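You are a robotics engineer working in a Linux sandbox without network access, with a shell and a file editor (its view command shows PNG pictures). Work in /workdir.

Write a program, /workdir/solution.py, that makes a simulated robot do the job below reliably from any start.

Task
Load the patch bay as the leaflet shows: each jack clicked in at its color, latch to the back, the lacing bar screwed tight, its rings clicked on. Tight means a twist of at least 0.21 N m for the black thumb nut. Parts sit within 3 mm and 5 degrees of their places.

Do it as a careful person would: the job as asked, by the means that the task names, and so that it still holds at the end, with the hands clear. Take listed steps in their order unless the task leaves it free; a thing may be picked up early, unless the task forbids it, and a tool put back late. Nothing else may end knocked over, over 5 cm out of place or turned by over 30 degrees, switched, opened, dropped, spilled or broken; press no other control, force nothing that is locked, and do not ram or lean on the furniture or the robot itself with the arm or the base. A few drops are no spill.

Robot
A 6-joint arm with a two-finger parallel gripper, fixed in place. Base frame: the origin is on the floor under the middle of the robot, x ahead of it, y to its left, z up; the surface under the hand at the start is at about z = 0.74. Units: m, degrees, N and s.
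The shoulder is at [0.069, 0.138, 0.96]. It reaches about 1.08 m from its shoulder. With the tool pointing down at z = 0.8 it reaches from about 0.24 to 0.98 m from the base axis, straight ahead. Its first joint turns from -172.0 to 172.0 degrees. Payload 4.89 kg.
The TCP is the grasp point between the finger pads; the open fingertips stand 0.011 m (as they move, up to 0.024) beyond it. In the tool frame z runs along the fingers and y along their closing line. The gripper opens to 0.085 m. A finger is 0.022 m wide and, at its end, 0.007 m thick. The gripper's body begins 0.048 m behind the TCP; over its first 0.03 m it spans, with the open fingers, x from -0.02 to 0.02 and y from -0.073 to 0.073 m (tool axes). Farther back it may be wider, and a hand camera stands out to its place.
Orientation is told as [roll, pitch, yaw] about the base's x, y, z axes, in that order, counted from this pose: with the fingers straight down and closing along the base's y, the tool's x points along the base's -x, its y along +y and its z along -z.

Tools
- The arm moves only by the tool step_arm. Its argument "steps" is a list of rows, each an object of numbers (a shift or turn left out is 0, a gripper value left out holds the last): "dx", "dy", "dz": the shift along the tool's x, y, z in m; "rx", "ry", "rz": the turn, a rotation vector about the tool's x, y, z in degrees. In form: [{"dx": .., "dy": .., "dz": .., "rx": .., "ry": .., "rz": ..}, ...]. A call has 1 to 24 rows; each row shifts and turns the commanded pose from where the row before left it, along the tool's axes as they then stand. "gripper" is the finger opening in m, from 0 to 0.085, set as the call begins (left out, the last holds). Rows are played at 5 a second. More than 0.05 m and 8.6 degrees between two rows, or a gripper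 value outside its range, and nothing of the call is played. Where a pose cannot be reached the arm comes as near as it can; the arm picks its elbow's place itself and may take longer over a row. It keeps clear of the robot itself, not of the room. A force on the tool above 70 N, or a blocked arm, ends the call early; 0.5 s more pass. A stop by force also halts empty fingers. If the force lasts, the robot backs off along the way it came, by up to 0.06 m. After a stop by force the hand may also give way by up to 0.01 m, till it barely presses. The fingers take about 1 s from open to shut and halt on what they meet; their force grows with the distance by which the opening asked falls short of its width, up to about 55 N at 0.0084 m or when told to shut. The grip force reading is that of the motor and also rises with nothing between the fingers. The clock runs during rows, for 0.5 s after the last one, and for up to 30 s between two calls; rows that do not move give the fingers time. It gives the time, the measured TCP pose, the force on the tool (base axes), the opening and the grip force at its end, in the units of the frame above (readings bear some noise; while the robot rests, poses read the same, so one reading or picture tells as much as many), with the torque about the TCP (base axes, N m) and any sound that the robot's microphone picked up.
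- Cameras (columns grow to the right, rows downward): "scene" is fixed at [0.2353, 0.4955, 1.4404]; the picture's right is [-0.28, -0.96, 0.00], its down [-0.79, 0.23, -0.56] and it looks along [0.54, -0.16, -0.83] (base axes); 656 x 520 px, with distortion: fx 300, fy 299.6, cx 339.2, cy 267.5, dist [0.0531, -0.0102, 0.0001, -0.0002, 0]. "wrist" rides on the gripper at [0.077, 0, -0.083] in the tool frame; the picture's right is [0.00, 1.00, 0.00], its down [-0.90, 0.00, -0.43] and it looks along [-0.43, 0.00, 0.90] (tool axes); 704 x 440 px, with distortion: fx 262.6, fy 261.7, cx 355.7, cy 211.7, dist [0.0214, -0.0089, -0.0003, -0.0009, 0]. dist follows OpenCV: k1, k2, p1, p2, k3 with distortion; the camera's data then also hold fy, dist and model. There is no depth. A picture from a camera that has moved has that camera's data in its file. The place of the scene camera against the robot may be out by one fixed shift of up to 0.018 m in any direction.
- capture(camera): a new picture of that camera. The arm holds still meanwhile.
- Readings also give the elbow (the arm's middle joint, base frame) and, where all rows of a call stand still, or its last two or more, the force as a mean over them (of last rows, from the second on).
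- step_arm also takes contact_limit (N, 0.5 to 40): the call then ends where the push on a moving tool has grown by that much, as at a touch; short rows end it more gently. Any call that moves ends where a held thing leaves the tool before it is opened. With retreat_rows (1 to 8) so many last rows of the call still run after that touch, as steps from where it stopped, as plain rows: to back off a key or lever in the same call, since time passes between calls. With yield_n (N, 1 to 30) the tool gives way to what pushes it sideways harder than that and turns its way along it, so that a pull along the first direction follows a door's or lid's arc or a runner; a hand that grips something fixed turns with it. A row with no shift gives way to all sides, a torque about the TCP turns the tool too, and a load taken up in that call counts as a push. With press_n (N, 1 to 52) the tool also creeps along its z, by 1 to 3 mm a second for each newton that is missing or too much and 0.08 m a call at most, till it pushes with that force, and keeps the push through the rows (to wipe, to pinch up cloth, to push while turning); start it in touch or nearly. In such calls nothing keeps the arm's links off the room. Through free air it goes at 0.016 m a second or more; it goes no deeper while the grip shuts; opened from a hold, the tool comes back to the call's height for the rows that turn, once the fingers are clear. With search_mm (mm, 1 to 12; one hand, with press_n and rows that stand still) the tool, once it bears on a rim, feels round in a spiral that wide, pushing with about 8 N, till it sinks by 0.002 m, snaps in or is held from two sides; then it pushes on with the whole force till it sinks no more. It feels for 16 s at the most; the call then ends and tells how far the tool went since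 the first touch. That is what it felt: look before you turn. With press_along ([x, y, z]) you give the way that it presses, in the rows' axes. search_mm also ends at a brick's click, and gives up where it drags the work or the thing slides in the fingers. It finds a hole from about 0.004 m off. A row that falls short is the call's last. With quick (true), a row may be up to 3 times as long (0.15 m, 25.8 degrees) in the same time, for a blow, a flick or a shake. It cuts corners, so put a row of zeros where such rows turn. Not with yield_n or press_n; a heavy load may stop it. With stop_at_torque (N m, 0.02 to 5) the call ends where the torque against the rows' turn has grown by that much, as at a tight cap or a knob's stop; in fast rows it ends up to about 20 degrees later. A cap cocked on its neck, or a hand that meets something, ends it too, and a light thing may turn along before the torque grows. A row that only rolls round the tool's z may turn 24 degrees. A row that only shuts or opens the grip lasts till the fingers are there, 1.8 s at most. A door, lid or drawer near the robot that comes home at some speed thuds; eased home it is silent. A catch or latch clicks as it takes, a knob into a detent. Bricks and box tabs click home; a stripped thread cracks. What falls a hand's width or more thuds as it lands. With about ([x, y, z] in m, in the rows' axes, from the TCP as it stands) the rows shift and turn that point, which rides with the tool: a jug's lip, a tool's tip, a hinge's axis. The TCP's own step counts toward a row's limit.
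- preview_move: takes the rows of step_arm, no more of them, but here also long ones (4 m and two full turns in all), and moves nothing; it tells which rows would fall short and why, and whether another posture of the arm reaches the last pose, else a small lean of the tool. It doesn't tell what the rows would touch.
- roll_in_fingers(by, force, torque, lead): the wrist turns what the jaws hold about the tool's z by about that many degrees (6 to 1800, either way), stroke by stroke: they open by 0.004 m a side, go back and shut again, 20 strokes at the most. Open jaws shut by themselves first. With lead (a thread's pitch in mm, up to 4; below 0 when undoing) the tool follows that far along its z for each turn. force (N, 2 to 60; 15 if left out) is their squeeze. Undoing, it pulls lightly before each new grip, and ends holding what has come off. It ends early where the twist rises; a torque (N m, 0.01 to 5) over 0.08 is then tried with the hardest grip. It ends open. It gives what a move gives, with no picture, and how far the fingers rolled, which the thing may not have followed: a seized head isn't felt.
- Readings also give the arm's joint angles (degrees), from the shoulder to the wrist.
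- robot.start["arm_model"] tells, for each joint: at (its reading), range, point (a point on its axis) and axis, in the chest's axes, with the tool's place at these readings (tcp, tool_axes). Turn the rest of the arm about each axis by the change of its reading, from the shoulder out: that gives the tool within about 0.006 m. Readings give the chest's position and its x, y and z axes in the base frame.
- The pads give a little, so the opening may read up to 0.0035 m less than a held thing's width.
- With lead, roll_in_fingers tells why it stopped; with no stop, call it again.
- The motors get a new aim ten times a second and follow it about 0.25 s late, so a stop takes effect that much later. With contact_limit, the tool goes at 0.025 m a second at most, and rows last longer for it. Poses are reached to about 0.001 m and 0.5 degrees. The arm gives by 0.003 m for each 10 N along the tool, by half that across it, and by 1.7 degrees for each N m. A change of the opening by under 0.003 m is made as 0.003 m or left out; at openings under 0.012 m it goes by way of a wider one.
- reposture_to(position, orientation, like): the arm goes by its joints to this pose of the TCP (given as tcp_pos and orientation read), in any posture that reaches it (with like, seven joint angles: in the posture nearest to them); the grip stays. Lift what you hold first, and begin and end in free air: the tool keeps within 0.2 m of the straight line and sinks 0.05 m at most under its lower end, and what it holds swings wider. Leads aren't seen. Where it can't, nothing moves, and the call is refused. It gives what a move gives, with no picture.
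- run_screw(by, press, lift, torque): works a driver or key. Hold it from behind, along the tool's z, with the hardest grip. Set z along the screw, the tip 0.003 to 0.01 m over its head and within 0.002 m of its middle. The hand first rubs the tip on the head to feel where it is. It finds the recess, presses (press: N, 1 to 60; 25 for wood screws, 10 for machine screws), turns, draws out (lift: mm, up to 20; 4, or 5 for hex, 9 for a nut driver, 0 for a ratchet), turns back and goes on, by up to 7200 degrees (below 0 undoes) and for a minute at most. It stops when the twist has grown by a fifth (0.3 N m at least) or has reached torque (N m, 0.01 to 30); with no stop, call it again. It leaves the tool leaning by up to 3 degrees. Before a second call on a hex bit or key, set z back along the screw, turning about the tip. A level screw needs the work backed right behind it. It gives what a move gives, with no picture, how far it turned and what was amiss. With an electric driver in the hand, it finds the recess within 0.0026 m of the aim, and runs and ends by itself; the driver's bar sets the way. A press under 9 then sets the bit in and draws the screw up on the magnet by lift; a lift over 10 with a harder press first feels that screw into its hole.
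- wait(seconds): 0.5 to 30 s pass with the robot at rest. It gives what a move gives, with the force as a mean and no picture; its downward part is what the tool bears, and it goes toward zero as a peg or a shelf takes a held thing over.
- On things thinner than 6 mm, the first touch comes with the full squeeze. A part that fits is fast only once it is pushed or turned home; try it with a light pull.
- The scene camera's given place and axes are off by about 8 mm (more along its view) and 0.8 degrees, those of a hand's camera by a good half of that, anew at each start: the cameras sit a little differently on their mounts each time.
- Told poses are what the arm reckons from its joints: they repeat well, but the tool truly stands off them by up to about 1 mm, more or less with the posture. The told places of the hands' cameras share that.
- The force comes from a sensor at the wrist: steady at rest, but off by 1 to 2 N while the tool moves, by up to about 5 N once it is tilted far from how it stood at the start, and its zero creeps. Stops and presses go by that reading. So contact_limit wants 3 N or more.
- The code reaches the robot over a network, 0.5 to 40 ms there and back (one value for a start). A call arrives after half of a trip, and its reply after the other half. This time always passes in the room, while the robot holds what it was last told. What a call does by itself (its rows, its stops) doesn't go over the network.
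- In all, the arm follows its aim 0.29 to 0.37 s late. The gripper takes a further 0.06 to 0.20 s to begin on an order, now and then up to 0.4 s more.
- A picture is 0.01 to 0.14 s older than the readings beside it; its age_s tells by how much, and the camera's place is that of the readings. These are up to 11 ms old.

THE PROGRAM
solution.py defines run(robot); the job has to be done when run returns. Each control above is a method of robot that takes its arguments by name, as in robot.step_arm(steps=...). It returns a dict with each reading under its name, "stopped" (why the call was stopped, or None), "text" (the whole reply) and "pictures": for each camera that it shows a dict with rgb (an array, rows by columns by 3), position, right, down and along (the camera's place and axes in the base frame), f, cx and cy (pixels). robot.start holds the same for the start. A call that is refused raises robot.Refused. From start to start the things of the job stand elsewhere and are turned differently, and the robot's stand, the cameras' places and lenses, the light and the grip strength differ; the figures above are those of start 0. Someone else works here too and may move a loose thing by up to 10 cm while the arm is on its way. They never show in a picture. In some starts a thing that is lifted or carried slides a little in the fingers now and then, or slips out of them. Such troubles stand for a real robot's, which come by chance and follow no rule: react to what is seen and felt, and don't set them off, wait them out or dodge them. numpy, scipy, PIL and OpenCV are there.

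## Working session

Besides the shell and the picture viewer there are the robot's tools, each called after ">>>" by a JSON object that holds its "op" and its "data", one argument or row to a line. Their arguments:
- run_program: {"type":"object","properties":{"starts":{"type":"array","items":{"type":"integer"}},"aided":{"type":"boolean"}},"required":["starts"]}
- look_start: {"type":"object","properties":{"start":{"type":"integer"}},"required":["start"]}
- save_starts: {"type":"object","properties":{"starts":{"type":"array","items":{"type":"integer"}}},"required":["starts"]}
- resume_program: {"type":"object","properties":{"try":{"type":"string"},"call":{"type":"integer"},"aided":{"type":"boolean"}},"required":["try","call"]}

Start 0 reads:
time: 0.0
tcp_pos: [0.5963, 0.1001, 1.0937]
orientation: [0.0, 0.0, 0.0]
force: [0.0, 0.0, 0.0]
torque: [0.0, 0.0, 0.0]
width: 0.085
grasp_force: 0.0
joint angles: [-3.6, 5.4, 0.0, 91.6, 96.9, 90.0, -3.6]
elbow: [0.0999, 0.0038, 1.3831]
chest position: [0.0, -0.0002, 0.96]
chest axes: [[1.0, -0.0004, 0.0], [0.0004, 1.0, 0.0], [0.0, 0.0, 1.0]]
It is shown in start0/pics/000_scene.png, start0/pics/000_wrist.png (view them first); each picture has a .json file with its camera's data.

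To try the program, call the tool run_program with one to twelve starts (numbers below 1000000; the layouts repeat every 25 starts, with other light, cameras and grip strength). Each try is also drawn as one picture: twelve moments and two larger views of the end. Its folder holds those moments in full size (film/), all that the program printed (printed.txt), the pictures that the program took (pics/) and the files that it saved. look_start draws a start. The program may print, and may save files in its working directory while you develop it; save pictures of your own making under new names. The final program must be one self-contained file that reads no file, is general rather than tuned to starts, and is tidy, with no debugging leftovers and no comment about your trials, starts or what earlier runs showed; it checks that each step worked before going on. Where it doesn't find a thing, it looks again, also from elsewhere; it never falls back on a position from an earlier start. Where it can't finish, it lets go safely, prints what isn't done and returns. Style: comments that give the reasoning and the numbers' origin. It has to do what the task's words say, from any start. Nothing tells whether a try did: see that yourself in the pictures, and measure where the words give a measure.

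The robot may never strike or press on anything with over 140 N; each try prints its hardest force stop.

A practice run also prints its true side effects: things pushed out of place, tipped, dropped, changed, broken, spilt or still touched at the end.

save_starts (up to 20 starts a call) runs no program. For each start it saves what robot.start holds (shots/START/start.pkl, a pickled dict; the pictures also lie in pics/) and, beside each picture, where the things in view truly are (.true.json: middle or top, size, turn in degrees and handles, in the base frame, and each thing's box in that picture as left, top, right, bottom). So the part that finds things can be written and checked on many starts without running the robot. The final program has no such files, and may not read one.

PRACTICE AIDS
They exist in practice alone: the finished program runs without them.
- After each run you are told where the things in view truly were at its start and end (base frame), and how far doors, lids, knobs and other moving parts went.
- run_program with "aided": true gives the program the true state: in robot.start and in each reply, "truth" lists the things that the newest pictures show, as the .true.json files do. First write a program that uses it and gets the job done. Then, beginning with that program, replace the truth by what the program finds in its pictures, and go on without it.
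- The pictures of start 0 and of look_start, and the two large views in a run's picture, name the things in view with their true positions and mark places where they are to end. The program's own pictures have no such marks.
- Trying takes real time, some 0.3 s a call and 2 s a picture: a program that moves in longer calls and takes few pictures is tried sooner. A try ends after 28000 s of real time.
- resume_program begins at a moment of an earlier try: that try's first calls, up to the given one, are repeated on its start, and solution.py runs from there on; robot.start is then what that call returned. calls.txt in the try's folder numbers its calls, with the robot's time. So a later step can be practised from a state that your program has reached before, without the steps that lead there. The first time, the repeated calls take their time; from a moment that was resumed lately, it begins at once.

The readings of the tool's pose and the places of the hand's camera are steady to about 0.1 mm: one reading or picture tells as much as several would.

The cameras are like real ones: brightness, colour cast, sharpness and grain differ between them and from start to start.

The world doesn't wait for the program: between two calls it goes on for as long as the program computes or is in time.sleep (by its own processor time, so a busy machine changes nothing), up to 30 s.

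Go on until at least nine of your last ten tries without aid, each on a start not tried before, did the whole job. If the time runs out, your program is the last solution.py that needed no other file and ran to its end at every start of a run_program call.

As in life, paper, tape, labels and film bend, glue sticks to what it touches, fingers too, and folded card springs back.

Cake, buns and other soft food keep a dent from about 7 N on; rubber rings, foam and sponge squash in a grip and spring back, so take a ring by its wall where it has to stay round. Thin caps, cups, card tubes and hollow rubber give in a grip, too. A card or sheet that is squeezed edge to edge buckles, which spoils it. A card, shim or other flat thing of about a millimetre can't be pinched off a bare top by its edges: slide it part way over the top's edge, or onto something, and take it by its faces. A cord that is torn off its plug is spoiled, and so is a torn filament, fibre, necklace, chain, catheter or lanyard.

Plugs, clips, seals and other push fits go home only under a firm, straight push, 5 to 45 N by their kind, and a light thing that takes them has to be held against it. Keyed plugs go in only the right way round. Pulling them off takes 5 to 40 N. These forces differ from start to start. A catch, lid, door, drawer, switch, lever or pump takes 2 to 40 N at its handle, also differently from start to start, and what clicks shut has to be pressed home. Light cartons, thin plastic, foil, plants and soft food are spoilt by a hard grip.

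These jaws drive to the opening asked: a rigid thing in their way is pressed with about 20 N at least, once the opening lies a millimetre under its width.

```bash
cd /workdir; ls -laR . | head -50; cat start0/pics/*.json; nproc; free -g; python3 -c "import cv2, numpy, scipy; print(cv2.__version__, numpy.__version__, scipy.__version__)"
```

```text
.:
total 16
drwxr-xr-x  4 agent agent 4096 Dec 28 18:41 .
drwxr-xr-x 22 root  root  4096 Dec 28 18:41 ..
drwxr-xr-x  2 agent agent 4096 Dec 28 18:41 pics
drwxr-xr-x  3 agent agent 4096 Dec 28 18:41 start0

./pics:
total 8
drwxr-xr-x 2 agent agent 4096 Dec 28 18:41 .
drwxr-xr-x 4 agent agent 4096 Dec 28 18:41 ..

./start0:
total 12
drwxr-xr-x 3 agent agent 4096 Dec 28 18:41 .
drwxr-xr-x 4 agent agent 4096 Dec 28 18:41 ..
drwxr-xr-x 2 agent agent 4096 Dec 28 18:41 pics

./start0/pics:
total 908
drwxr-xr-x 2 agent agent   4096 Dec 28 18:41 .
drwxr-xr-x 3 agent agent   4096 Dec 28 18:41 ..
-rw-r--r-- 1 agent agent    277 Jan  1  1970 000_scene.json
-rw-r--r-- 1 agent agent 516045 Jan  1  1970 000_scene.png
-rw-r--r-- 1 agent agent    270 Jan  1  1970 000_wrist.json
-rw-r--r-- 1 agent agent 393858 Jan  1  1970 000_wrist.png
{"position": [0.2353, 0.4955, 1.4404], "right": [-0.2817, -0.9595, 0.0], "down": [-0.794, 0.2331, -0.5614], "along": [0.5387, -0.1581, -0.8276], "f": 300.0, "cx": 339.2, "cy": 267.5, "fy": 299.6, "dist": [0.0531, -0.0102, 0.0001, -0.0002, 0], "model": "radial", "age_s": 0.046}{"position": [0.519, 0.0999, 1.177], "right": [0.002, 1.0, 0.0028], "down": [0.9025, -0.003, 0.4307], "along": [0.4307, 0.0016, -0.9025], "f": 262.6, "cx": 355.7, "cy": 211.7, "fy": 261.7, "dist": [0.0214, -0.0089, -0.0003, -0.0009, 0], "model": "radial", "age_s": 0.02}2
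               total        used        free      shared  buff/cache   available
Mem:               3           0           3           0           0           3
Swap:              0           0           0
4.12.0 2.3.5 1.16.1
```

View /workdir/start0/pics/000_scene.png

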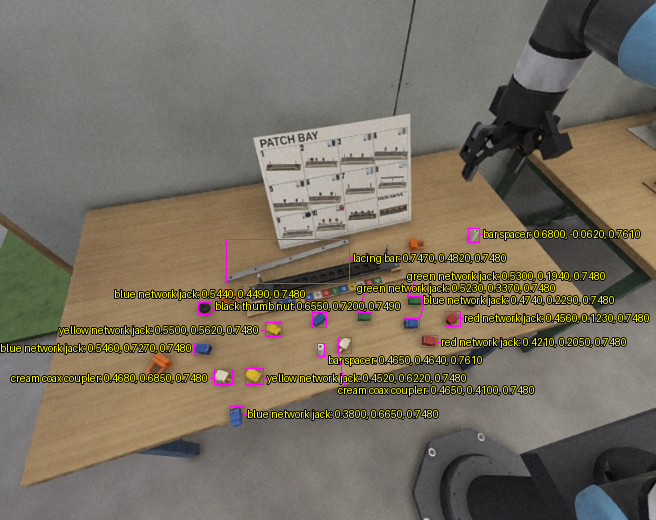

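View /workdir/start0/pics/000_wrist.png

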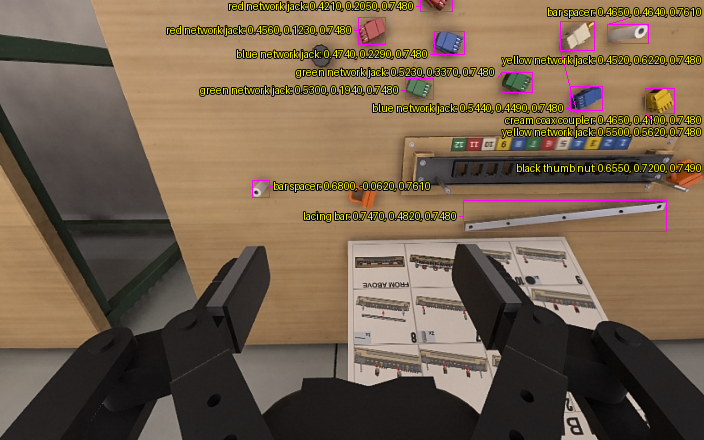

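>>> {"op": "save_starts", "data": {
  "starts": [0,1,2,3,4,5,6,7,8,9,10,11,12,13,14,15,16,17,18,19]
}}

```text
shots/0: start.pkl, pics/000_scene.true.json, pics/000_wrist.true.json
shots/1: start.pkl, pics/000_scene.true.json, pics/000_wrist.true.json
shots/2: start.pkl, pics/000_scene.true.json, pics/000_wrist.true.json
shots/3: start.pkl, pics/000_scene.true.json, pics/000_wrist.true.json
shots/4: start.pkl, pics/000_scene.true.json, pics/000_wrist.true.json
shots/5: start.pkl, pics/000_scene.true.json, pics/000_wrist.true.json
shots/6: start.pkl, pics/000_scene.true.json, pics/000_wrist.true.json
shots/7: start.pkl, pics/000_scene.true.json, pics/000_wrist.true.json
shots/8: start.pkl, pics/000_scene.true.json, pics/000_wrist.true.json
shots/9: start.pkl, pics/000_scene.true.json, pics/000_wrist.true.json
shots/10: start.pkl, pics/000_scene.true.json, pics/000_wrist.true.json
shots/11: start.pkl, pics/000_scene.true.json, pics/000_wrist.true.json
shots/12: start.pkl, pics/000_scene.true.json, pics/000_wrist.true.json
shots/13: start.pkl, pics/000_scene.true.json, pics/000_wrist.true.json
shots/14: start.pkl, pics/000_scene.true.json, pics/000_wrist.true.json
shots/15: start.pkl, pics/000_scene.true.json, pics/000_wrist.true.json
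shots/16: start.pkl, pics/000_scene.true.json, pics/000_wrist.true.json
shots/17: start.pkl, pics/000_scene.true.json, pics/000_wrist.true.json
shots/18: start.pkl, pics/000_scene.true.json, pics/000_wrist.true.json
shots/19: start.pkl, pics/000_scene.true.json, pics/000_wrist.true.json
```

>>> {"op": "look_start", "data": {
  "start": 1
}}

```text
time: 0.0
tcp_pos: [0.543, 0.1392, 1.046]
orientation: [0.1, -0.1, 0.1]
force: [0.0, 0.0, 0.0]
torque: [0.0, 0.0, 0.0]
width: 0.0851
grasp_force: 0.0
joint angles: [0.5, 0.6, 0.0, 103.8, 104.4, 89.9, 0.5]
elbow: [0.0641, 0.007, 1.385]
chest position: [-0.0001, 0.0001, 0.9602]
chest axes: [[1.0, 0.0002, 0.0], [-0.0002, 1.0, 0.0], [0.0, 0.0, 1.0]]
pictures: runs/002_start1/pics/000_scene.png, runs/002_start1/pics/000_wrist.png
```

```bash
cd /workdir; ls shots/0 shots/0/pics; cat shots/0/pics/000_scene.true.json; echo; cat shots/0/pics/000_wrist.true.json | head -c 1500; python3 -c "
import pickle
d=pickle.load(open('shots/0/start.pkl','rb'))
for k,v in d.items():
    if k=='pictures':
        for c,p in v.items():
            print(c,{kk:(vv if kk!='rgb' else vv.shape) for kk,vv in p.items()})
    else: print(k,v)
"
```

```text
shots/0:
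pics
start.pkl

shots/0/pics:
000_scene.json
000_scene.png
000_scene.true.json
000_wrist.json
000_wrist.png
000_wrist.true.json
{"time_s": 0.0, "things": [{"name": "lacing bar", "centre": [0.747, 0.482, 0.748], "size": [0.356, 0.015, 0.016], "yaw": -83.0, "tilt": 0, "foot_top_z": [0.74, 0.756], "box": [226, 239, 349, 283]}, {"name": "bar spacer", "centre": [0.465, 0.464, 0.761], "size": [0.015, 0.015, 0.042], "yaw": -88.0, "tilt": 0, "foot_top_z": [0.74, 0.782], "box": [317, 343, 324, 356]}, {"name": "bar spacer", "centre": [0.68, -0.062, 0.761], "size": [0.015, 0.015, 0.042], "yaw": -142.0, "tilt": 0, "foot_top_z": [0.74, 0.782], "box": [468, 228, 479, 242]}, {"name": "blue network jack", "centre": [0.474, 0.229, 0.748], "size": [0.017, 0.023, 0.033], "yaw": -103.0, "tilt": 90, "foot_top_z": [0.74, 0.757], "box": [403, 318, 419, 329]}, {"name": "blue network jack", "centre": [0.546, 0.727, 0.748], "size": [0.017, 0.023, 0.033], "yaw": 66.0, "tilt": 90, "foot_top_z": [0.74, 0.757], "box": [194, 343, 213, 355]}, {"name": "yellow network jack", "centre": [0.452, 0.622, 0.748], "size": [0.017, 0.023, 0.033], "yaw": 46.0, "tilt": 90, "foot_top_z": [0.74, 0.757], "box": [245, 368, 263, 384]}, {"name": "blue network jack", "centre": [0.544, 0.449, 0.748], "size": [0.017, 0.023, 0.033], "yaw": 119.0, "tilt": 90, "foot_top_z": [0.74, 0.757], "box": [312, 312, 326, 327]}, {"name": "cream coax coupler", "centre": [0.465, 0.41, 0.748], "size": [0.017, 0.023, 0.037], "yaw": -43.0, "tilt": 90, "foot_top_z": [0.74, 0.757], "box": [338, 337, 351, 353]}, {"name": "red network jack", "centre": [0.421, 0.205, 0.748], "size": [0.017, 0.023, 0.033], "yaw": -114.0, "tilt": 90, "foot_top_z": [0.74, 0.757], "box": [421, 335, 437, 347]}, {"name": "green network jack", "centre": [0.523, 0.337, 0.748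], "size": [0.017, 0.023, 0.033], "yaw": -105.0, "tilt": 90, "foot_top_z": [0.74, 0.757], "box": [357, 312, 371, 321]}, {"name": "blue network jack", "centre": [0.38, 0.665, 0.748], "size": [0.017, 0.023, 0.033], "yaw": -179.0, "tilt": 90, "foot_top_z": [0.74, 0.757], "box": [229, 406, 243, 427]}, {"name": "yellow network jack", "centre": [0.55, 0.562, 0.748], "size": [0.017, 0.023, 0.033], "yaw": -134.0, "tilt": 90, "foot_top_z": [0.74, 0.757], "box": [265, 322, 281, 336]}, {"name": "cream coax coupler", "centre": [0.468, 0.685, 0.748], "size": [0.017, 0.023, 0.037], "yaw": 59.0, "tilt": 90, "foot_top_z": [0.74, 0.757], "box": [214, 369, 232, 384]}, {"name": "red network jack", "centre": [0.456, 0.123, 0.748], "size": [0.017, 0.023, 0.033], "yaw": 114.0, "tilt": 90, "foot_top_z": [0.74, 0.757], "box": [445, 311, 460, 326]}, {"name": "green network jack", "centre": [0.53, 0.194, 0.748], "size": [0.017, 0.023, 0.033], "yaw": -106.0, "tilt": 90, "foot_top_z": [0.74, 0.757], "box": [407, 296, 422, 305]}, {"name": "black thumb nut", "centre": [0.655, 0.72, 0.749], "size": [0.028, 0.028, 0.018], "yaw": -120.0, "tilt": 0, "foot_top_z": [0.74, 0.757], "box": [198, 302, 211, 314]}]}
{"time_s": 0.0, "things": [{"name": "lacing bar", "centre": [0.747, 0.482, 0.748], "size": [0.356, 0.015, 0.016], "yaw": -83.0, "tilt": 0, "foot_top_z": [0.74, 0.756], "box": [463, 200, 666, 231]}, {"name": "bar spacer", "centre": [0.465, 0.464, 0.761], "size": [0.015, 0.015, 0.042], "yaw": -88.0, "tilt": 0, "foot_top_z": [0.74, 0.782], "box": [607, 24, 648, 43]}, {"name": "bar spacer", "centre": [0.68, -0.062, 0.761], "size": [0.015, 0.015, 0.042], "yaw": -142.0, "tilt": 0, "foot_top_z": [0.74, 0.782], "box": [252, 180, 269, 197]}, {"name": "blue network jack", "centre": [0.474, 0.229, 0.748], "size":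 [0.017, 0.023, 0.033], "yaw": -103.0, "tilt": 90, "foot_top_z": [0.74, 0.757], "box": [434, 31, 464, 54]}, {"name": "blue network jack", "centre": [0.546, 0.727, 0.748], "size": [0.017, 0.023, 0.033], "yaw": 66.0, "tilt": 90, "foot_top_z": [0.74, 0.757]}, {"name": "yellow network jack", "centre": [0.452, 0.622, 0.748], "size": [0.017, 0.023, 0.033], "yaw": 46.0, "tilt": 90, "foot_top_z": [0.74, 0.757], "box": [712, 15, 725, 42]}, {"name": "blue network jack", "centre": [0.544, 0.449, 0.748], "size": [0.017, 0.023, 0.033], "yaw": 119.0, "tilt": 90, "foot_top_z": [0.74, 0.757], "box": [570, 86, 602, 110]}, {"name": "cream coax coupler", "centre": [0.465, 0.41, 0.748], "size": [0.017, 0.023, 0.037], "yaw": -43.0, "tilt": 90, "foot_top_z": [0.74, 0.757], "box": [560, 21, 594, 50]}, {"name": "red network jack", "centre": [0.421, 0.205, 0.748], "size": [0.017, 0.023, 0.033], "yaw": -stopped None
text time: 0.0
tcp_pos: [0.5963, 0.1001, 1.0937]
orientation: [0.0, 0.0, 0.0]
force: [0.0, 0.0, 0.0]
torque: [0.0, 0.0, 0.0]
width: 0.085
grasp_force: 0.0
joint angles: [-3.6, 5.4, 0.0, 91.6, 96.9, 90.0, -3.6]
elbow: [0.0999, 0.0038, 1.3831]
chest position: [0.0, -0.0002, 0.96]
chest axes: [[1.0, -0.0004, 0.0], [0.0004, 1.0, 0.0], [0.0, 0.0, 1.0]]
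time 0.0
tcp_pos [0.5963, 0.1001, 1.0937]
orientation [0.0, 0.0, 0.0]
force [0.0, 0.0, 0.0]
torque [0.0, 0.0, 0.0]
width 0.085
grasp_force 0.0
joint angles [-3.6, 5.4, 0.0, 91.6, 96.9, 90.0, -3.6]
elbow [0.0999, 0.0038, 1.3831]
chest position [0.0, -0.0002, 0.96]
chest axes [[1.0, -0.0004, 0.0], [0.0004, 1.0, 0.0], [0.0, 0.0, 1.0]]
scene {'position': array([0.2353, 0.4955, 1.4404]), 'right': array([-0.2817, -0.9595,  0.    ]), 'down': array([-0.794 ,  0.2331, -0.5614]), 'along': array([ 0.5387, -0.1581, -0.8276]), 'f': 300.0, 'cx': 339.2, 'cy': 267.5, 'fy': 299.6, 'dist': array([ 0.0531, -0.0102,  0.0001, -0.0002,  0.    ]), 'model': 'radial', 'age_s': 0.046, 'rgb': (520, 656, 3)}
wrist {'position': array([0.519 , 0.0999, 1.177 ]), 'right': array([0.002 , 1.    , 0.0028]), 'down': array([ 0.9025, -0.003 ,  0.4307]), 'along': array([ 0.4307,  0.0016, -0.9025]), 'f': 262.6, 'cx': 355.7, 'cy': 211.7, 'fy': 261.7, 'dist': array([ 0.0214, -0.0089, -0.0003, -0.0009,  0.    ]), 'model': 'radial', 'age_s': 0.02, 'rgb': (440, 704, 3)}
arm_model {'at': [-3.63, 5.36, 0.0, 91.55, 96.89, 89.96, -3.61], 'range': [[-170.0, 170.0], [-95.0, 112.0], [0.0, 0.0], [2.0, 164.0], [-66.0, 273.0], [-170.0, 170.0], [-175.0, 175.0]], 'point': [[0.06, 0.0, 0.0], [0.0687, 0.1377, 0.0], [0.0687, 0.1377, 0.0], [0.1001, 0.0045, 0.4231], [0.4885, -0.0202, 0.3759], [0.4965, 0.1066, 0.3759], [0.5963, 0.1003, 0.2759]], 'axis': [[0.0, 0.0, 1.0], [0.0633, 0.998, 0.0], [0.0, 0.0, 0.0], [0.0633, 0.998, 0.0], [-0.0633, -0.998, 0.0], [-0.998, 0.0633, 0.0006], [-0.0005, 0.0008, -1.0]], 'slides': [False, False, False, False, False, False, False], 'tcp': [0.5962, 0.1004, 0.1338], 'tool_axes': [[-1.0, 0.0003, 0.0005], [0.0003, 1.0, 0.0008], [-0.0005, 0.0008, -1.0]]}
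```

View /workdir/runs/002_start1/pics/000_scene.png

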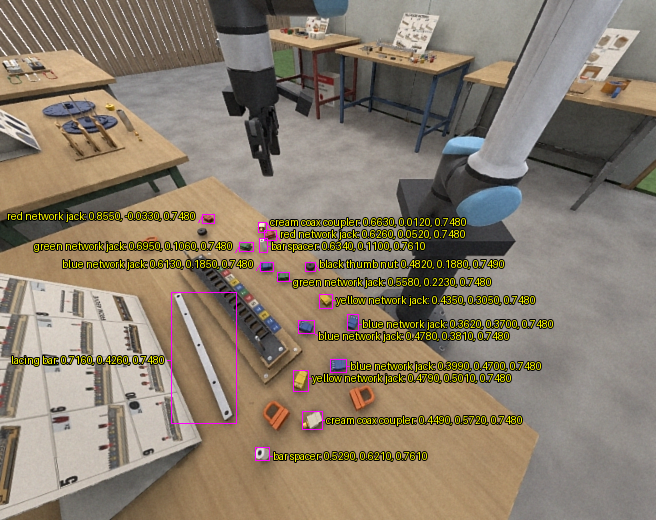

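View /workdir/runs/002_start1/pics/000_wrist.png

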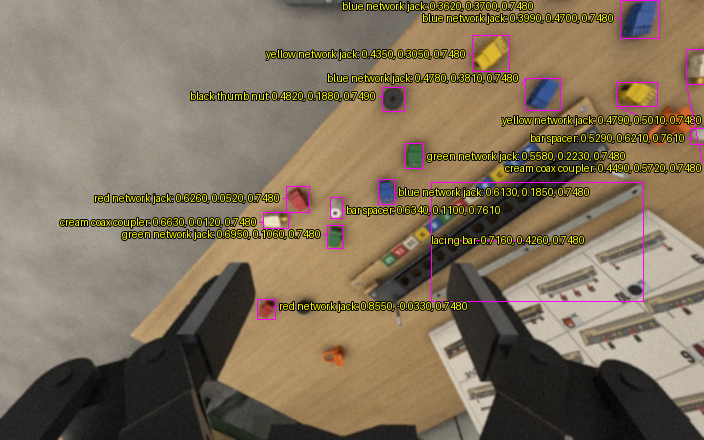

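```bash
cd /workdir; mkdir -p v; cat > mont.py <<'E'
import cv2, numpy as np, sys
def mont(ims, cols, scale=1.0):
    ims=[cv2.resize(i,None,fx=scale,fy=scale,interpolation=cv2.INTER_AREA if scale<1 else cv2.INTER_CUBIC) for i in ims]
    h=max(i.shape[0] for i in ims); w=max(i.shape[1] for i in ims)
    rows=(len(ims)+cols-1)//cols
    M=np.zeros((rows*h,cols*w,3),np.uint8)
    for k,i in enumerate(ims):
        r,c=divmod(k,cols); M[r*h:r*h+i.shape[0],c*w:c*w+i.shape[1]]=i
    return M
if __name__=='__main__':
    out=sys.argv[1]; cols=int(sys.argv[2]); sc=float(sys.argv[3])
    ims=[]
    for f in sys.argv[4:]:
        i=cv2.imread(f); cv2.putText(i,f[-32:],(3,14),0,0.45,(0,255,255),1); ims.append(i)
    cv2.imwrite(out,mont(ims,cols,sc))
E
python3 mont.py v/a.png 3 1 shots/{2,3,4,5,6,7}/pics/000_scene.png
python3 - <<'E'
import pickle,json,collections
for s in range(20):
    d=pickle.load(open(f'/workdir/shots/{s}/start.pkl','rb'))
    t=json.load(open(f'/workdir/shots/{s}/pics/000_scene.true.json'))['things']
    w=d['pictures']['wrist']; sc=d['pictures']['scene']
    print(s,d['tcp_pos'],d['orientation'],d['chest position'],'wrist',w['rgb'].shape,w['f'],w['position']-d['tcp_pos'],'scene',sc['rgb'].shape,sc['f'],sc['position'])
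    print('   ',dict(collections.Counter(x['name'].replace(' network jack','') for x in t)), set(x['foot_top_z'][0] for x in t), set(x['tilt'] for x in t), [ (x['centre'],x['yaw'],x['size']) for x in t if x['name']=='lacing bar'])
E
```

```text
0 [0.5963, 0.1001, 1.0937] [0.0, 0.0, 0.0] [0.0, -0.0002, 0.96] wrist (440, 704, 3) 262.6 [-0.0773 -0.0002  0.0833] scene (520, 656, 3) 300.0 [0.2353 0.4955 1.4404]
    {'lacing bar': 1, 'bar spacer': 2, 'blue': 4, 'yellow': 2, 'cream coax coupler': 2, 'red': 2, 'green': 2, 'black thumb nut': 1} {0.74} {0, 90} [([0.747, 0.482, 0.748], -83.0, [0.356, 0.015, 0.016])]
1 [0.543, 0.1392, 1.046] [0.1, -0.1, 0.1] [-0.0001, 0.0001, 0.9602] wrist (440, 704, 3) 262.6 [-0.0777 -0.0003  0.083 ] scene (520, 656, 3) 238.4 [0.3996 0.6318 1.2821]
    {'lacing bar': 1, 'bar spacer': 2, 'blue': 4, 'yellow': 2, 'cream coax coupler': 2, 'red': 2, 'green': 2, 'black thumb nut': 1} {0.74} {0, 90} [([0.716, 0.426, 0.748], -52.0, [0.356, 0.015, 0.016])]
2 [0.1649, 0.5698, 1.0285] [-0.1, -0.1, 0.0] [-0.0, 0.0, 0.9601] wrist (440, 704, 3) 262.6 [-0.0767  0.0005  0.0829] scene (520, 656, 3) 328.2 [ 0.3907 -0.4803  1.4453]
    {'lacing bar': 1, 'bar spacer': 2, 'blue': 4, 'yellow': 2, 'cream coax coupler': 2, 'red': 2, 'green': 2, 'black thumb nut': 1} {0.74} {0, 90} [([0.309, 0.764, 0.748], 139.0, [0.356, 0.015, 0.016])]
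3 [0.629, 0.0171, 1.0238] [-0.1, 0.0, 0.0] [-0.0001, -0.0001, 0.9601] wrist (440, 704, 3) 262.6 [-0.0764  0.0004  0.0831] scene (520, 656, 3) 288.3 [ 0.0678 -0.4797  1.2948]
    {'lacing bar': 1, 'bar spacer': 2, 'blue': 4, 'yellow': 2, 'cream coax coupler': 2, 'red': 2, 'green': 2, 'black thumb nut': 1} {0.74} {0, 90} [([0.749, 0.344, 0.748], 89.0, [0.356, 0.015, 0.016])]
4 [0.5465, 0.0332, 1.0715] [0.0, 0.0, 0.0] [-0.0001, -0.0, 0.9601] wrist (440, 704, 3) 262.6 [-0.0771 -0.0005  0.0833] scene (520, 656, 3) 283.6 [0.0736 0.4968 1.2883]
    {'lacing bar': 1, 'bar spacer': 2, 'blue': 4, 'yellow': 2, 'cream coax coupler': 2, 'red': 2, 'green': 2, 'black thumb nut': 1} {0.74} {0, 90} [([0.794, 0.191, 0.748], -89.0, [0.356, 0.015, 0.016])]
5 [0.1298, 0.4549, 1.0293] [0.0, 0.0, 0.0] [0.0001, 0.0001, 0.9599] wrist (440, 704, 3) 262.6 [-0.0774  0.0005  0.0834] scene (520, 656, 3) 299.9 [0.396  0.4947 1.4364]
    {'lacing bar': 1, 'bar spacer': 2, 'blue': 4, 'yellow': 2, 'cream coax coupler': 2, 'red': 2, 'green': 2, 'black thumb nut': 1} {0.74} {0, 90} [([0.402, 0.713, 0.748], -44.0, [0.356, 0.015, 0.016])]
6 [0.036, 0.5186, 1.0797] [0.0, 0.0, 0.1] [0.0001, -0.0001, 0.9601] wrist (440, 704, 3) 262.6 [-0.0776 -0.0004  0.0832] scene (520, 656, 3) 215.9 [0.3932 0.5007 1.2763]
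    {'lacing bar': 1, 'bar spacer': 2, 'blue': 4, 'yellow': 2, 'cream coax coupler': 2, 'red': 2, 'green': 2, 'black thumb nut': 1} {0.74} {0, 90} [([0.367, 0.795, 0.748], -58.0, [0.356, 0.015, 0.016])]
7 [0.2488, 0.4793, 1.025] [-0.1, 0.1, -0.1] [-0.0001, 0.0, 0.9602] wrist (440, 704, 3) 262.6 [-0.0762  0.0005  0.083 ] scene (520, 656, 3) 244.6 [ 0.0462 -0.6251  1.4506]
    {'lacing bar': 1, 'bar spacer': 2, 'blue': 3, 'yellow': 2, 'cream coax coupler': 2, 'red': 2, 'green': 2, 'black thumb nut': 2} {0.74} {0, 90} [([0.403, 0.786, 0.748], 137.0, [0.356, 0.015, 0.016])]
8 [0.6274, -0.0434, 1.0352] [0.0, -0.1, -0.1] [-0.0, -0.0001, 0.9603] wrist (440, 704, 3) 262.6 [-0.0776  0.0004  0.0826] scene (520, 656, 3) 287.5 [0.2358 0.6414 1.4419]
    {'lacing bar': 1, 'bar spacer': 2, 'blue': 4, 'yellow': 2, 'cream coax coupler': 2, 'red': 2, 'green': 2, 'black thumb nut': 1} {0.74} {0, 90} [([0.875, 0.319, 0.748], -88.0, [0.356, 0.015, 0.016])]
9 [0.0089, 0.4469, 1.0841] [-0.1, 0.0, 0.2] [0.0001, 0.0, 0.9599] wrist (440, 704, 3) 262.6 [-0.0768 -0.0007  0.0832] scene (520, 656, 3) 229.8 [0.2133 0.6462 1.4366]
    {'lacing bar': 1, 'bar spacer': 2, 'blue': 4, 'yellow': 2, 'cream coax coupler': 2, 'red': 2, 'green': 2, 'black thumb nut': 1} {0.74} {0, 90} [([0.364, 0.702, 0.748], -39.0, [0.356, 0.015, 0.016])]
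10 [0.5774, -0.0168, 1.0949] [0.0, -0.1, -0.1] [0.0, -0.0, 0.96] wrist (440, 704, 3) 262.6 [-0.0771  0.0006  0.0828] scene (520, 656, 3) 279.8 [ 0.4152 -0.4844  1.4458]
    {'lacing bar': 1, 'bar spacer': 2, 'blue': 4, 'yellow': 2, 'cream coax coupler': 2, 'red': 2, 'green': 2, 'black thumb nut': 1} {0.74} {0, 90} [([0.891, 0.299, 0.748], -96.0, [0.356, 0.015, 0.016])]
11 [0.3975, 0.1685, 1.1199] [0.0, 0.0, 0.0] [0.0, 0.0001, 0.9599] wrist (440, 704, 3) 262.6 [-0.0772  0.0004  0.0828] scene (520, 656, 3) 283.6 [0.2369 0.6368 1.4454]
    {'lacing bar': 1, 'bar spacer': 2, 'blue': 4, 'yellow': 2, 'cream coax coupler': 2, 'red': 2, 'green': 2, 'black thumb nut': 1} {0.74} {0, 90} [([0.855, 0.442, 0.748], -83.0, [0.356, 0.015, 0.016])]
12 [0.4046, 0.2554, 1.0766] [0.0, 0.0, 0.0] [-0.0, 0.0001, 0.9599] wrist (440, 704, 3) 262.6 [-0.077   0.0004  0.0831] scene (520, 656, 3) 305.4 [ 0.4057 -0.4779  1.2871]
    {'lacing bar': 1, 'bar spacer': 2, 'blue': 4, 'yellow': 2, 'cream coax coupler': 2, 'red': 2, 'green': 2, 'black thumb nut': 1} {0.74} {0, 90} [([0.404, 0.77, 0.748], 148.0, [0.356, 0.015, 0.016])]
13 [0.1776, 0.4892, 1.047] [0.0, 0.0, 0.0] [0.0002, -0.0001, 0.9601] wrist (440, 704, 3) 262.6 [-0.0768 -0.0005  0.083 ] scene (520, 656, 3) 275.0 [ 0.3936 -0.4741  1.454 ]
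    {'lacing bar': 1, 'bar spacer': 2, 'blue': 4, 'yellow': 2, 'cream coax coupler': 2, 'red': 2, 'green': 2, 'black thumb nut': 1} {0.74} {0, 90} [([0.407, 0.723, 0.748], -39.0, [0.356, 0.015, 0.016])]
14 [0.2253, 0.5134, 1.1223] [0.0, 0.1, 0.0] [0.0001, 0.0001, 0.96] wrist (440, 704, 3) 262.6 [-7.72e-02 -1.00e-04  8.31e-02] scene (520, 656, 3) 215.9 [0.0618 0.6416 1.2794]
    {'lacing bar': 1, 'bar spacer': 2, 'blue': 4, 'yellow': 2, 'cream coax coupler': 2, 'red': 2, 'green': 2, 'black thumb nut': 1} {0.74} {0, 90} [([0.415, 0.783, 0.748], 128.0, [0.356, 0.015, 0.016])]
15 [0.6162, -0.129, 1.1103] [0.0, 0.0, 0.0] [0.0001, 0.0001, 0.9599] wrist (440, 704, 3) 262.6 [-0.0765  0.0006  0.083 ] scene (520, 656, 3) 291.8 [ 0.2305 -0.4756  1.4537]
    {'lacing bar': 1, 'bar spacer': 2, 'blue': 4, 'yellow': 2, 'cream coax coupler': 2, 'red': 2, 'green': 2, 'black thumb nut': 1} {0.74} {0, 90} [([0.88, 0.353, 0.748], -89.0, [0.356, 0.015, 0.016])]
16 [0.5468, 0.1236, 1.0583] [0.0, 0.0, 0.0] [-0.0001, 0.0001, 0.9599] wrist (440, 704, 3) 262.6 [-0.077   0.0002  0.0829] scene (520, 656, 3) 240.1 [ 0.2203 -0.6291  1.4446]
    {'lacing bar': 1, 'bar spacer': 2, 'blue': 4, 'yellow': 2, 'cream coax coupler': 2, 'red': 2, 'green': 2, 'black thumb nut': 1} {0.74} {0, 90} [([0.765, 0.342, 0.748], -80.0, [0.356, 0.015, 0.016])]
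17 [0.4799, 0.2203, 1.0718] [0.0, 0.0, 0.0] [-0.0001, -0.0001, 0.9601] wrist (440, 704, 3) 262.6 [-0.0771 -0.0004  0.083 ] scene (520, 656, 3) 319.3 [ 0.3994 -0.6254  1.2896]
    {'lacing bar': 1, 'bar spacer': 2, 'blue': 4, 'yellow': 2, 'cream coax coupler': 2, 'red': 2, 'green': 2, 'black thumb nut': 1} {0.74} {0, 90} [([0.759, 0.381, 0.748], -89.0, [0.356, 0.015, 0.016])]
18 [0.5673, -0.1169, 1.1063] [0.0, 0.0, 0.0] [0.0001, 0.0001, 0.96] wrist (440, 704, 3) 262.6 [-0.0767  0.0005  0.0831] scene (520, 656, 3) 241.1 [0.0544 0.6322 1.4421]
    {'lacing bar': 1, 'bar spacer': 2, 'blue': 4, 'yellow': 2, 'cream coax coupler': 2, 'red': 2, 'green': 2, 'black thumb nut': 1} {0.74} {0, 90} [([0.639, 0.448, 0.748], -47.0, [0.356, 0.015, 0.016])]
19 [0.5554, -0.1648, 1.0396] [0.0, 0.0, 0.0] [0.0001, 0.0, 0.9602] wrist (440, 704, 3) 262.6 [-0.077   0.0005  0.0832] scene (520, 656, 3) 291.6 [0.0716 0.4926 1.2871]
    {'lacing bar': 1, 'bar spacer': 2, 'blue': 4, 'yellow': 2, 'cream coax coupler': 2, 'red': 2, 'green': 2, 'black thumb nut': 1} {0.74} {0, 90} [([0.766, 0.242, 0.748], -102.0, [0.356, 0.015, 0.016])]
```

View /workdir/v/a.png

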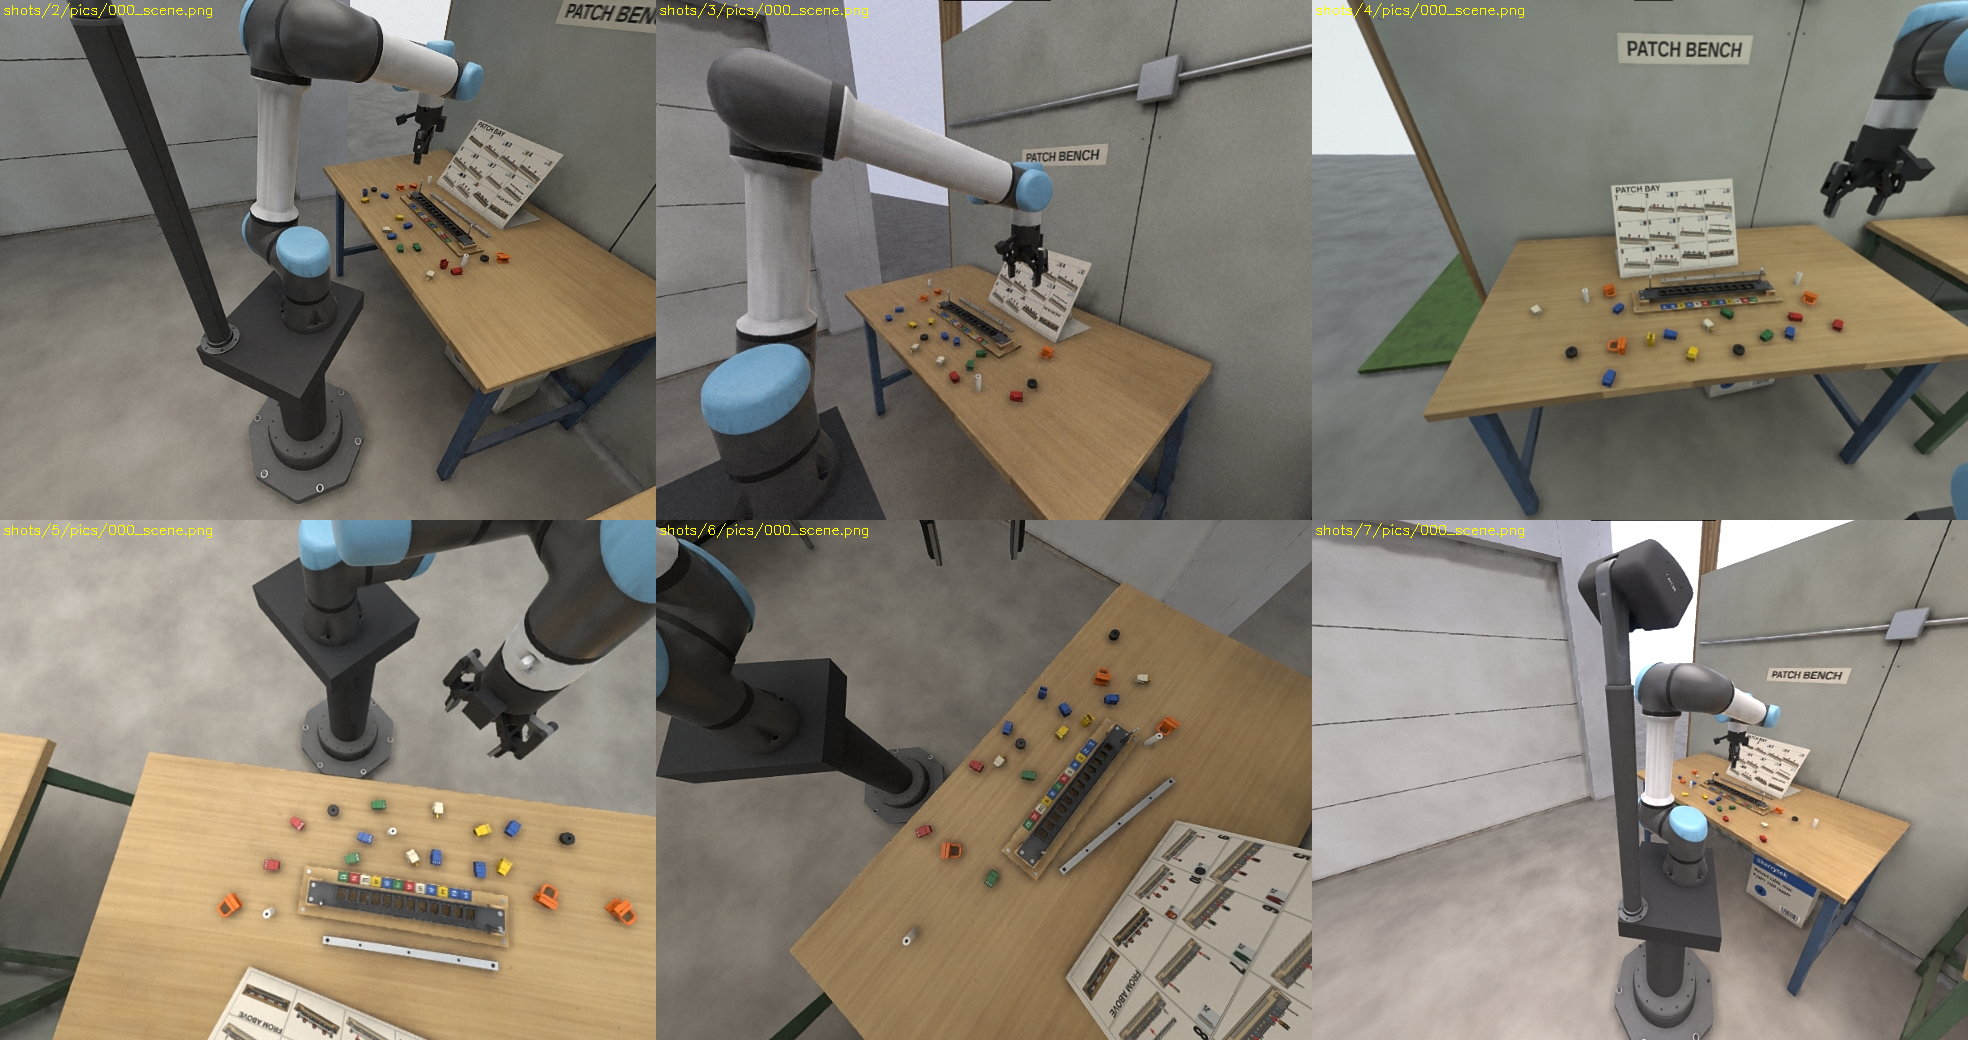

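```bash
cd /workdir; cat > base0.py <<'E'
import numpy as np, cv2, math, pickle, os
from scipy.spatial.transform import Rotation as Rot
R0=np.diag([-1.,1.,-1.])
def R_of(o): return Rot.from_euler('xyz',o,degrees=True).as_matrix()@R0
def o_of(R): return Rot.from_matrix(R@R0).as_euler('xyz',degrees=True)
CAM_P=np.array([0.077,0,-0.083]); CAM_A=np.array([-0.4307,0,0.9025])
class A:
    def __init__(s,robot):
        s.r=robot; s.last=robot.start; s.n=0; s.shots=[]
    def pose(s): return np.array(s.last['tcp_pos']),R_of(s.last['orientation'])
    def rows(s,p0,Ra,p1,Rb,lin=0.045,ang=8):
        rv=Rot.from_matrix(Ra.T@Rb).as_rotvec()
        n=max(1,math.ceil(np.linalg.norm(p1-p0)/lin),math.ceil(np.degrees(np.linalg.norm(rv))/ang))
        out=[];R=Ra
        for i in range(n):
            d=R.T@(p1-p0)/n; r=np.degrees(rv)/n
            out.append(dict(dx=float(d[0]),dy=float(d[1]),dz=float(d[2]),rx=float(r[0]),ry=float(r[1]),rz=float(r[2])))
            R=R@Rot.from_rotvec(rv/n).as_matrix()
        return out
    def go(s,p,R,lin=0.045,ang=8,**k):
        p0,Ra=s.pose(); rows=s.rows(p0,Ra,np.array(p,float),R,lin,ang)
        while rows:
            s.last=s.r.step_arm(steps=rows[:24],**k); rows=rows[24:]
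            if s.last['stopped']: print('STOP',s.last['stopped']); break
        p1,R1=s.pose()
        print('go err',np.round((p1-p)*1000,1),np.round(np.degrees(Rot.from_matrix(R1@R.T).as_rotvec()),2),'t',s.last['time'],'F',s.last['force'],'J',s.last['joint angles'])
        return s.last
    def snap(s,name,cam='wrist'):
        r=s.r.capture(camera=cam); p=r['pictures'][cam]
        cv2.imwrite(name+'.png',p['rgb'][...,::-1]); pickle.dump({**r},open(name+'.pkl','wb'))
        return p
    def cam_at(s,target,dist,R):
        c=np.array(target)-dist*(R@CAM_A)
        return c-R@CAM_P
E
cat base0.py > solution.py; cat >> solution.py <<'E'
def run(robot):
    import sys
    print(os.getcwd(), os.listdir('.'), os.path.exists('/workdir/base0.py'), sys.version)
    print([k for k in dir(robot) if not k.startswith('_')])
    print(robot.start.get('truth'))
    a=A(robot)
    R=R_of([0,0,7])
    r=a.go([0.62,0.40,1.0],R)
    print(r['text']); print(r.keys(), r['pictures'].keys())
    a.snap('x0')
    print(robot.capture(camera='wrist')['text'])
    R=R_of([0,-25,7])
    a.go([0.72,0.40,1.05],R); a.snap('x1')
    R=R_of([0,25,7])
    a.go([0.55,0.40,0.95],R); a.snap('x2')
    a.go([0.60,0.28,0.90],R); a.snap('x3')
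    a.go([0.60,0.54,0.90],R); a.snap('x4')
    print(a.last.get('truth'))
E
```

```text
(no output)
```

>>> {"op": "run_program", "data": {
  "starts": [0],
  "aided": true
}}

```text
start 0: the program ran to its end; ended at 10 s after 11 calls; force stops 0; side effects: none; picture: runs/003_start0/film.png
truly, at the start (base frame, m): lacing bar middle [0.747, 0.482, 0.748], turned -83.0 degrees; bar spacer middle [0.465, 0.464, 0.761], turned -88.0 degrees; bar spacer middle [0.68, -0.062, 0.761], turned -142.0 degrees; blue network jack middle [0.474, 0.229, 0.748], turned -103.0 degrees; blue network jack middle [0.546, 0.727, 0.748], turned 66.0 degrees; yellow network jack middle [0.452, 0.622, 0.748], turned 46.0 degrees; blue network jack middle [0.544, 0.449, 0.748], turned 119.0 degrees; cream coax coupler middle [0.465, 0.41, 0.748], turned -43.0 degrees; red network jack middle [0.421, 0.205, 0.748], turned -114.0 degrees; green network jack middle [0.523, 0.337, 0.748], turned -105.0 degrees; blue network jack middle [0.38, 0.665, 0.748], turned -179.0 degrees; yellow network jack middle [0.55, 0.562, 0.748], turned -134.0 degrees; cream coax coupler middle [0.468, 0.685, 0.748], turned 59.0 degrees; red network jack middle [0.456, 0.123, 0.748], turned 114.0 degrees; green network jack middle [0.53, 0.194, 0.748], turned -106.0 degrees; black thumb nut middle [0.655, 0.72, 0.749], turned -120.0 degrees
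truly, at the end (base frame, m): lacing bar middle [0.747, 0.482, 0.748], turned -83.0 degrees; bar spacer middle [0.465, 0.464, 0.761], turned -88.0 degrees; bar spacer middle [0.68, -0.062, 0.761], turned -142.0 degrees; blue network jack middle [0.474, 0.229, 0.748], turned -103.0 degrees; blue network jack middle [0.546, 0.727, 0.748], turned 66.0 degrees; yellow network jack middle [0.452, 0.622, 0.748], turned 46.0 degrees; blue network jack middle [0.544, 0.449, 0.748], turned 119.0 degrees; cream coax coupler middle [0.465, 0.41, 0.748], turned -43.0 degrees; red network jack middle [0.421, 0.205, 0.748], turned -114.0 degrees; green network jack middle [0.523, 0.337, 0.748], turned -105.0 degrees; blue network jack middle [0.38, 0.665, 0.748], turned -179.0 degrees; yellow network jack middle [0.55, 0.562, 0.748], turned -134.0 degrees; cream coax coupler middle [0.468, 0.685, 0.748], turned 59.0 degrees; red network jack middle [0.456, 0.123, 0.748], turned 114.0 degrees; green network jack middle [0.53, 0.194, 0.748], turned -106.0 degrees; black thumb nut middle [0.655, 0.72, 0.749], turned -120.0 degrees
, 5.7]
go err [-1.1 -0.2  0. ] [-0.26 -0.13  0.03] t 9.8 F [0.2, -0.6, 0.5] J [31.7, 56.2, 0.0, 39.3, 72.6, 80.1, 22.7]
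[{'name': 'lacing bar', 'centre': [0.747, 0.482, 0.748], 'size': [0.356, 0.015, 0.016], 'yaw': -83.0, 'tilt': 0, 'foot_top_z': [0.74, 0.756]}, {'name': 'bar spacer', 'centre': [0.465, 0.464, 0.761], 'size': [0.015, 0.015, 0.042], 'yaw': -88.0, 'tilt': 0, 'foot_top_z': [0.74, 0.782]}, {'name': 'bar spacer', 'centre': [0.68, -0.062, 0.761], 'size': [0.015, 0.015, 0.042], 'yaw': -142.0, 'tilt': 0, 'foot_top_z': [0.74, 0.782]}, {'name': 'blue network jack', 'centre': [0.474, 0.229, 0.748], 'size': [0.017, 0.023, 0.033], 'yaw': -103.0, 'tilt': 90, 'foot_top_z': [0.74, 0.757]}, {'name': 'blue network jack', 'centre': [0.546, 0.727, 0.748], 'size': [0.017, 0.023, 0.033], 'yaw': 66.0, 'tilt': 90, 'foot_top_z': [0.74, 0.757]}, {'name': 'yellow network jack', 'centre': [0.452, 0.622, 0.748], 'size': [0.017, 0.023, 0.033], 'yaw': 46.0, 'tilt': 90, 'foot_top_z': [0.74, 0.757]}, {'name': 'blue network jack', 'centre': [0.544, 0.449, 0.748], 'size': [0.017, 0.023, 0.033], 'yaw': 119.0, 'tilt': 90, 'foot_top_z': [0.74, 0.757]}, {'name': 'cream coax coupler', 'centre': [0.465, 0.41, 0.748], 'size': [0.017, 0.023, 0.037], 'yaw': -43.0, 'tilt': 90, 'foot_top_z': [0.74, 0.757]}, {'name': 'red network jack', 'centre': [0.421, 0.205, 0.748], 'size': [0.017, 0.023, 0.033], 'yaw': -114.0, 'tilt': 90, 'foot_top_z': [0.74, 0.757]}, {'name': 'green network jack', 'centre': [0.523, 0.337, 0.748], 'size': [0.017, 0.023, 0.033], 'yaw': -105.0, 'tilt': 90, 'foot_top_z': [0.74, 0.757]}, {'name': 'blue network jack', 'centre': [0.38, 0.665, 0.748], 'size': [0.017, 0.023, 0.033], 'yaw': -179.0, 'tilt': 90, 'foot_top_z': [0.74, 0.757]}, {'name': 'yellow network jack', 'centre': [0.55, 0.562, 0.748], 'size': [0.017, 0.023, 0.033], 'yaw': -134.0, 'tilt': 90, 'foot_top_z': [0.74, 0.757]}, {'name': 'cream coax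 coupler', 'centre': [0.468, 0.685, 0.748], 'size': [0.017, 0.023, 0.037], 'yaw': 59.0, 'tilt': 90, 'foot_top_z': [0.74, 0.757]}, {'name': 'red network jack', 'centre': [0.456, 0.123, 0.748], 'size': [0.017, 0.023, 0.033], 'yaw': 114.0, 'tilt': 90, 'foot_top_z': [0.74, 0.757]}, {'name': 'green network jack', 'centre': [0.53, 0.194, 0.748], 'size': [0.017, 0.023, 0.033], 'yaw': -106.0, 'tilt': 90, 'foot_top_z': [0.74, 0.757]}, {'name': 'black thumb nut', 'centre': [0.655, 0.72, 0.749], 'size': [0.028, 0.028, 0.018], 'yaw': -120.0, 'tilt': 0, 'foot_top_z': [0.74, 0.757]}]
```

```bash
cd /workdir; ls -R runs/003_start0 | head -50; cut -c1-400 runs/003_start0/printed.txt; cat runs/003_start0/calls.txt | cut -c1-300
```

```text
runs/003_start0:
calls.txt
film
film.png
pics
printed.txt
solution.py
x0.pkl
x0.png
x1.pkl
x1.png
x2.pkl
x2.png
x3.pkl
x3.png
x4.pkl
x4.png

runs/003_start0/film:
00_0s.png
01_0s.png
02_0s.png
03_6s.png
04_6s.png
05_6s.png
06_6s.png
07_6s.png
08_6s.png
09_10s.png
10_10s.png
11_10s.png

runs/003_start0/pics:
000_scene.json
000_scene.png
000_wrist.json
000_wrist.png
002_wrist.json
002_wrist.png
003_wrist.json
003_wrist.png
005_wrist.json
005_wrist.png
008_wrist.json
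008_wrist.png
010_wrist.json
010_wrist.png
012_wrist.json
012_wrist.png
/workdir/runs/003_start0 ['.link', 'solution.py', 'printed.txt', 'pics'] True 3.13.15 (main, Aug  5 2026, 12:25:43) [GCC 15.3.0]
['Refused', 'start']
[{'name': 'lacing bar', 'centre': [0.747, 0.482, 0.748], 'size': [0.356, 0.015, 0.016], 'yaw': -83.0, 'tilt': 0, 'foot_top_z': [0.74, 0.756]}, {'name': 'bar spacer', 'centre': [0.465, 0.464, 0.761], 'size': [0.015, 0.015, 0.042], 'yaw': -88.0, 'tilt': 0, 'foot_top_z': [0.74, 0.782]}, {'name': 'bar spacer', 'centre': [0.68, -0.062, 0.761], 'size': [0.015, 0.015, 0.042], 'yaw': -142.0, 'tilt': 0, 'f
go err [ 0.   0.6 -0.1] [0.07 0.21 0.1 ] t 2.5 F [1.0, -0.4, 0.1] J [24.3, 27.4, 0.0, 76.6, 103.9, 89.8, 17.2]
time: 2.5
tcp_pos: [0.62, 0.4006, 0.9999]
orientation: [0.1, 0.2, 7.1]
force: [1.0, -0.4, 0.1]
torque: [0.04, 0.1, -0.03]
width: 0.085
grasp_force: 0.0
joint angles: [24.3, 27.4, 0.0, 76.6, 103.9, 89.8, 17.2]
elbow: [0.2351, 0.087, 1.3372]
joints allow a turn about the tool's z of: [150.0, -190.0]
chest position: [0.0, -0.0002, 0.96]
chest axes: [[1.0, 0.0001, 0.0], [-0.0001, 1.0, 0.0], [0.0, 0.0, 1.0]]
dict_keys(['stopped', 'text', 'time', 'tcp_pos', 'orientation', 'force', 'torque', 'width', 'grasp_force', 'joint angles', 'elbow', "joints allow a turn about the tool's z of", 'chest position', 'chest axes', 'truth', 'pictures']) dict_keys([])
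taken
go err [-0.1 -0.6  0.8] [-0.   0.   0.1] t 4.2 F [0.9, 0.3, -0.3] J [23.3, 27.7, 0.0, 78.2, 130.0, 96.8, 14.7]
go err [ 0.1  1.4 -0.2] [-0.22 -0.43 -0.07] t 6.4 F [0.6, -1.0, 0.1] J [24.4, 34.1, 0.0, 70.9, 81.4, 83.1, 16.0]
go err [ 0.2 -0.6 -1.2] [ 0.31  0.44 -0.07] t 7.9 F [0.8, -0.7, 0.2] J [13.4, 34.5, 0.0, 78.1, 87.3, 86.9, 5.7]
go err [-1.1 -0.2  0. ] [-0.26 -0.13  0.03] t 9.8 F [0.2, -0.6, 0.5] J [31.7, 56.2, 0.0, 39.3, 72.6, 80.1, 22.7]
[{'name': 'lacing bar', 'centre': [0.747, 0.482, 0.748], 'size': [0.356, 0.015, 0.016], 'yaw': -83.0, 'tilt': 0, 'foot_top_z': [0.74, 0.756]}, {'name': 'bar spacer', 'centre': [0.465, 0.464, 0.761], 'size': [0.015, 0.015, 0.042], 'yaw': -88.0, 'tilt': 0, 'foot_top_z': [0.74, 0.782]}, {'name': 'bar spacer', 'centre': [0.68, -0.062, 0.761], 'size': [0.015, 0.015, 0.042], 'yaw': -142.0, 'tilt': 0, 'f
1 2.5 s step_arm
2 2.5 s capture
3 2.5 s capture
4 4.2 s step_arm
5 4.2 s capture
6 6.4 s step_arm
7 6.4 s capture
8 7.9 s step_arm
9 7.9 s capture
10 9.8 s step_arm
11 9.8 s capture
```

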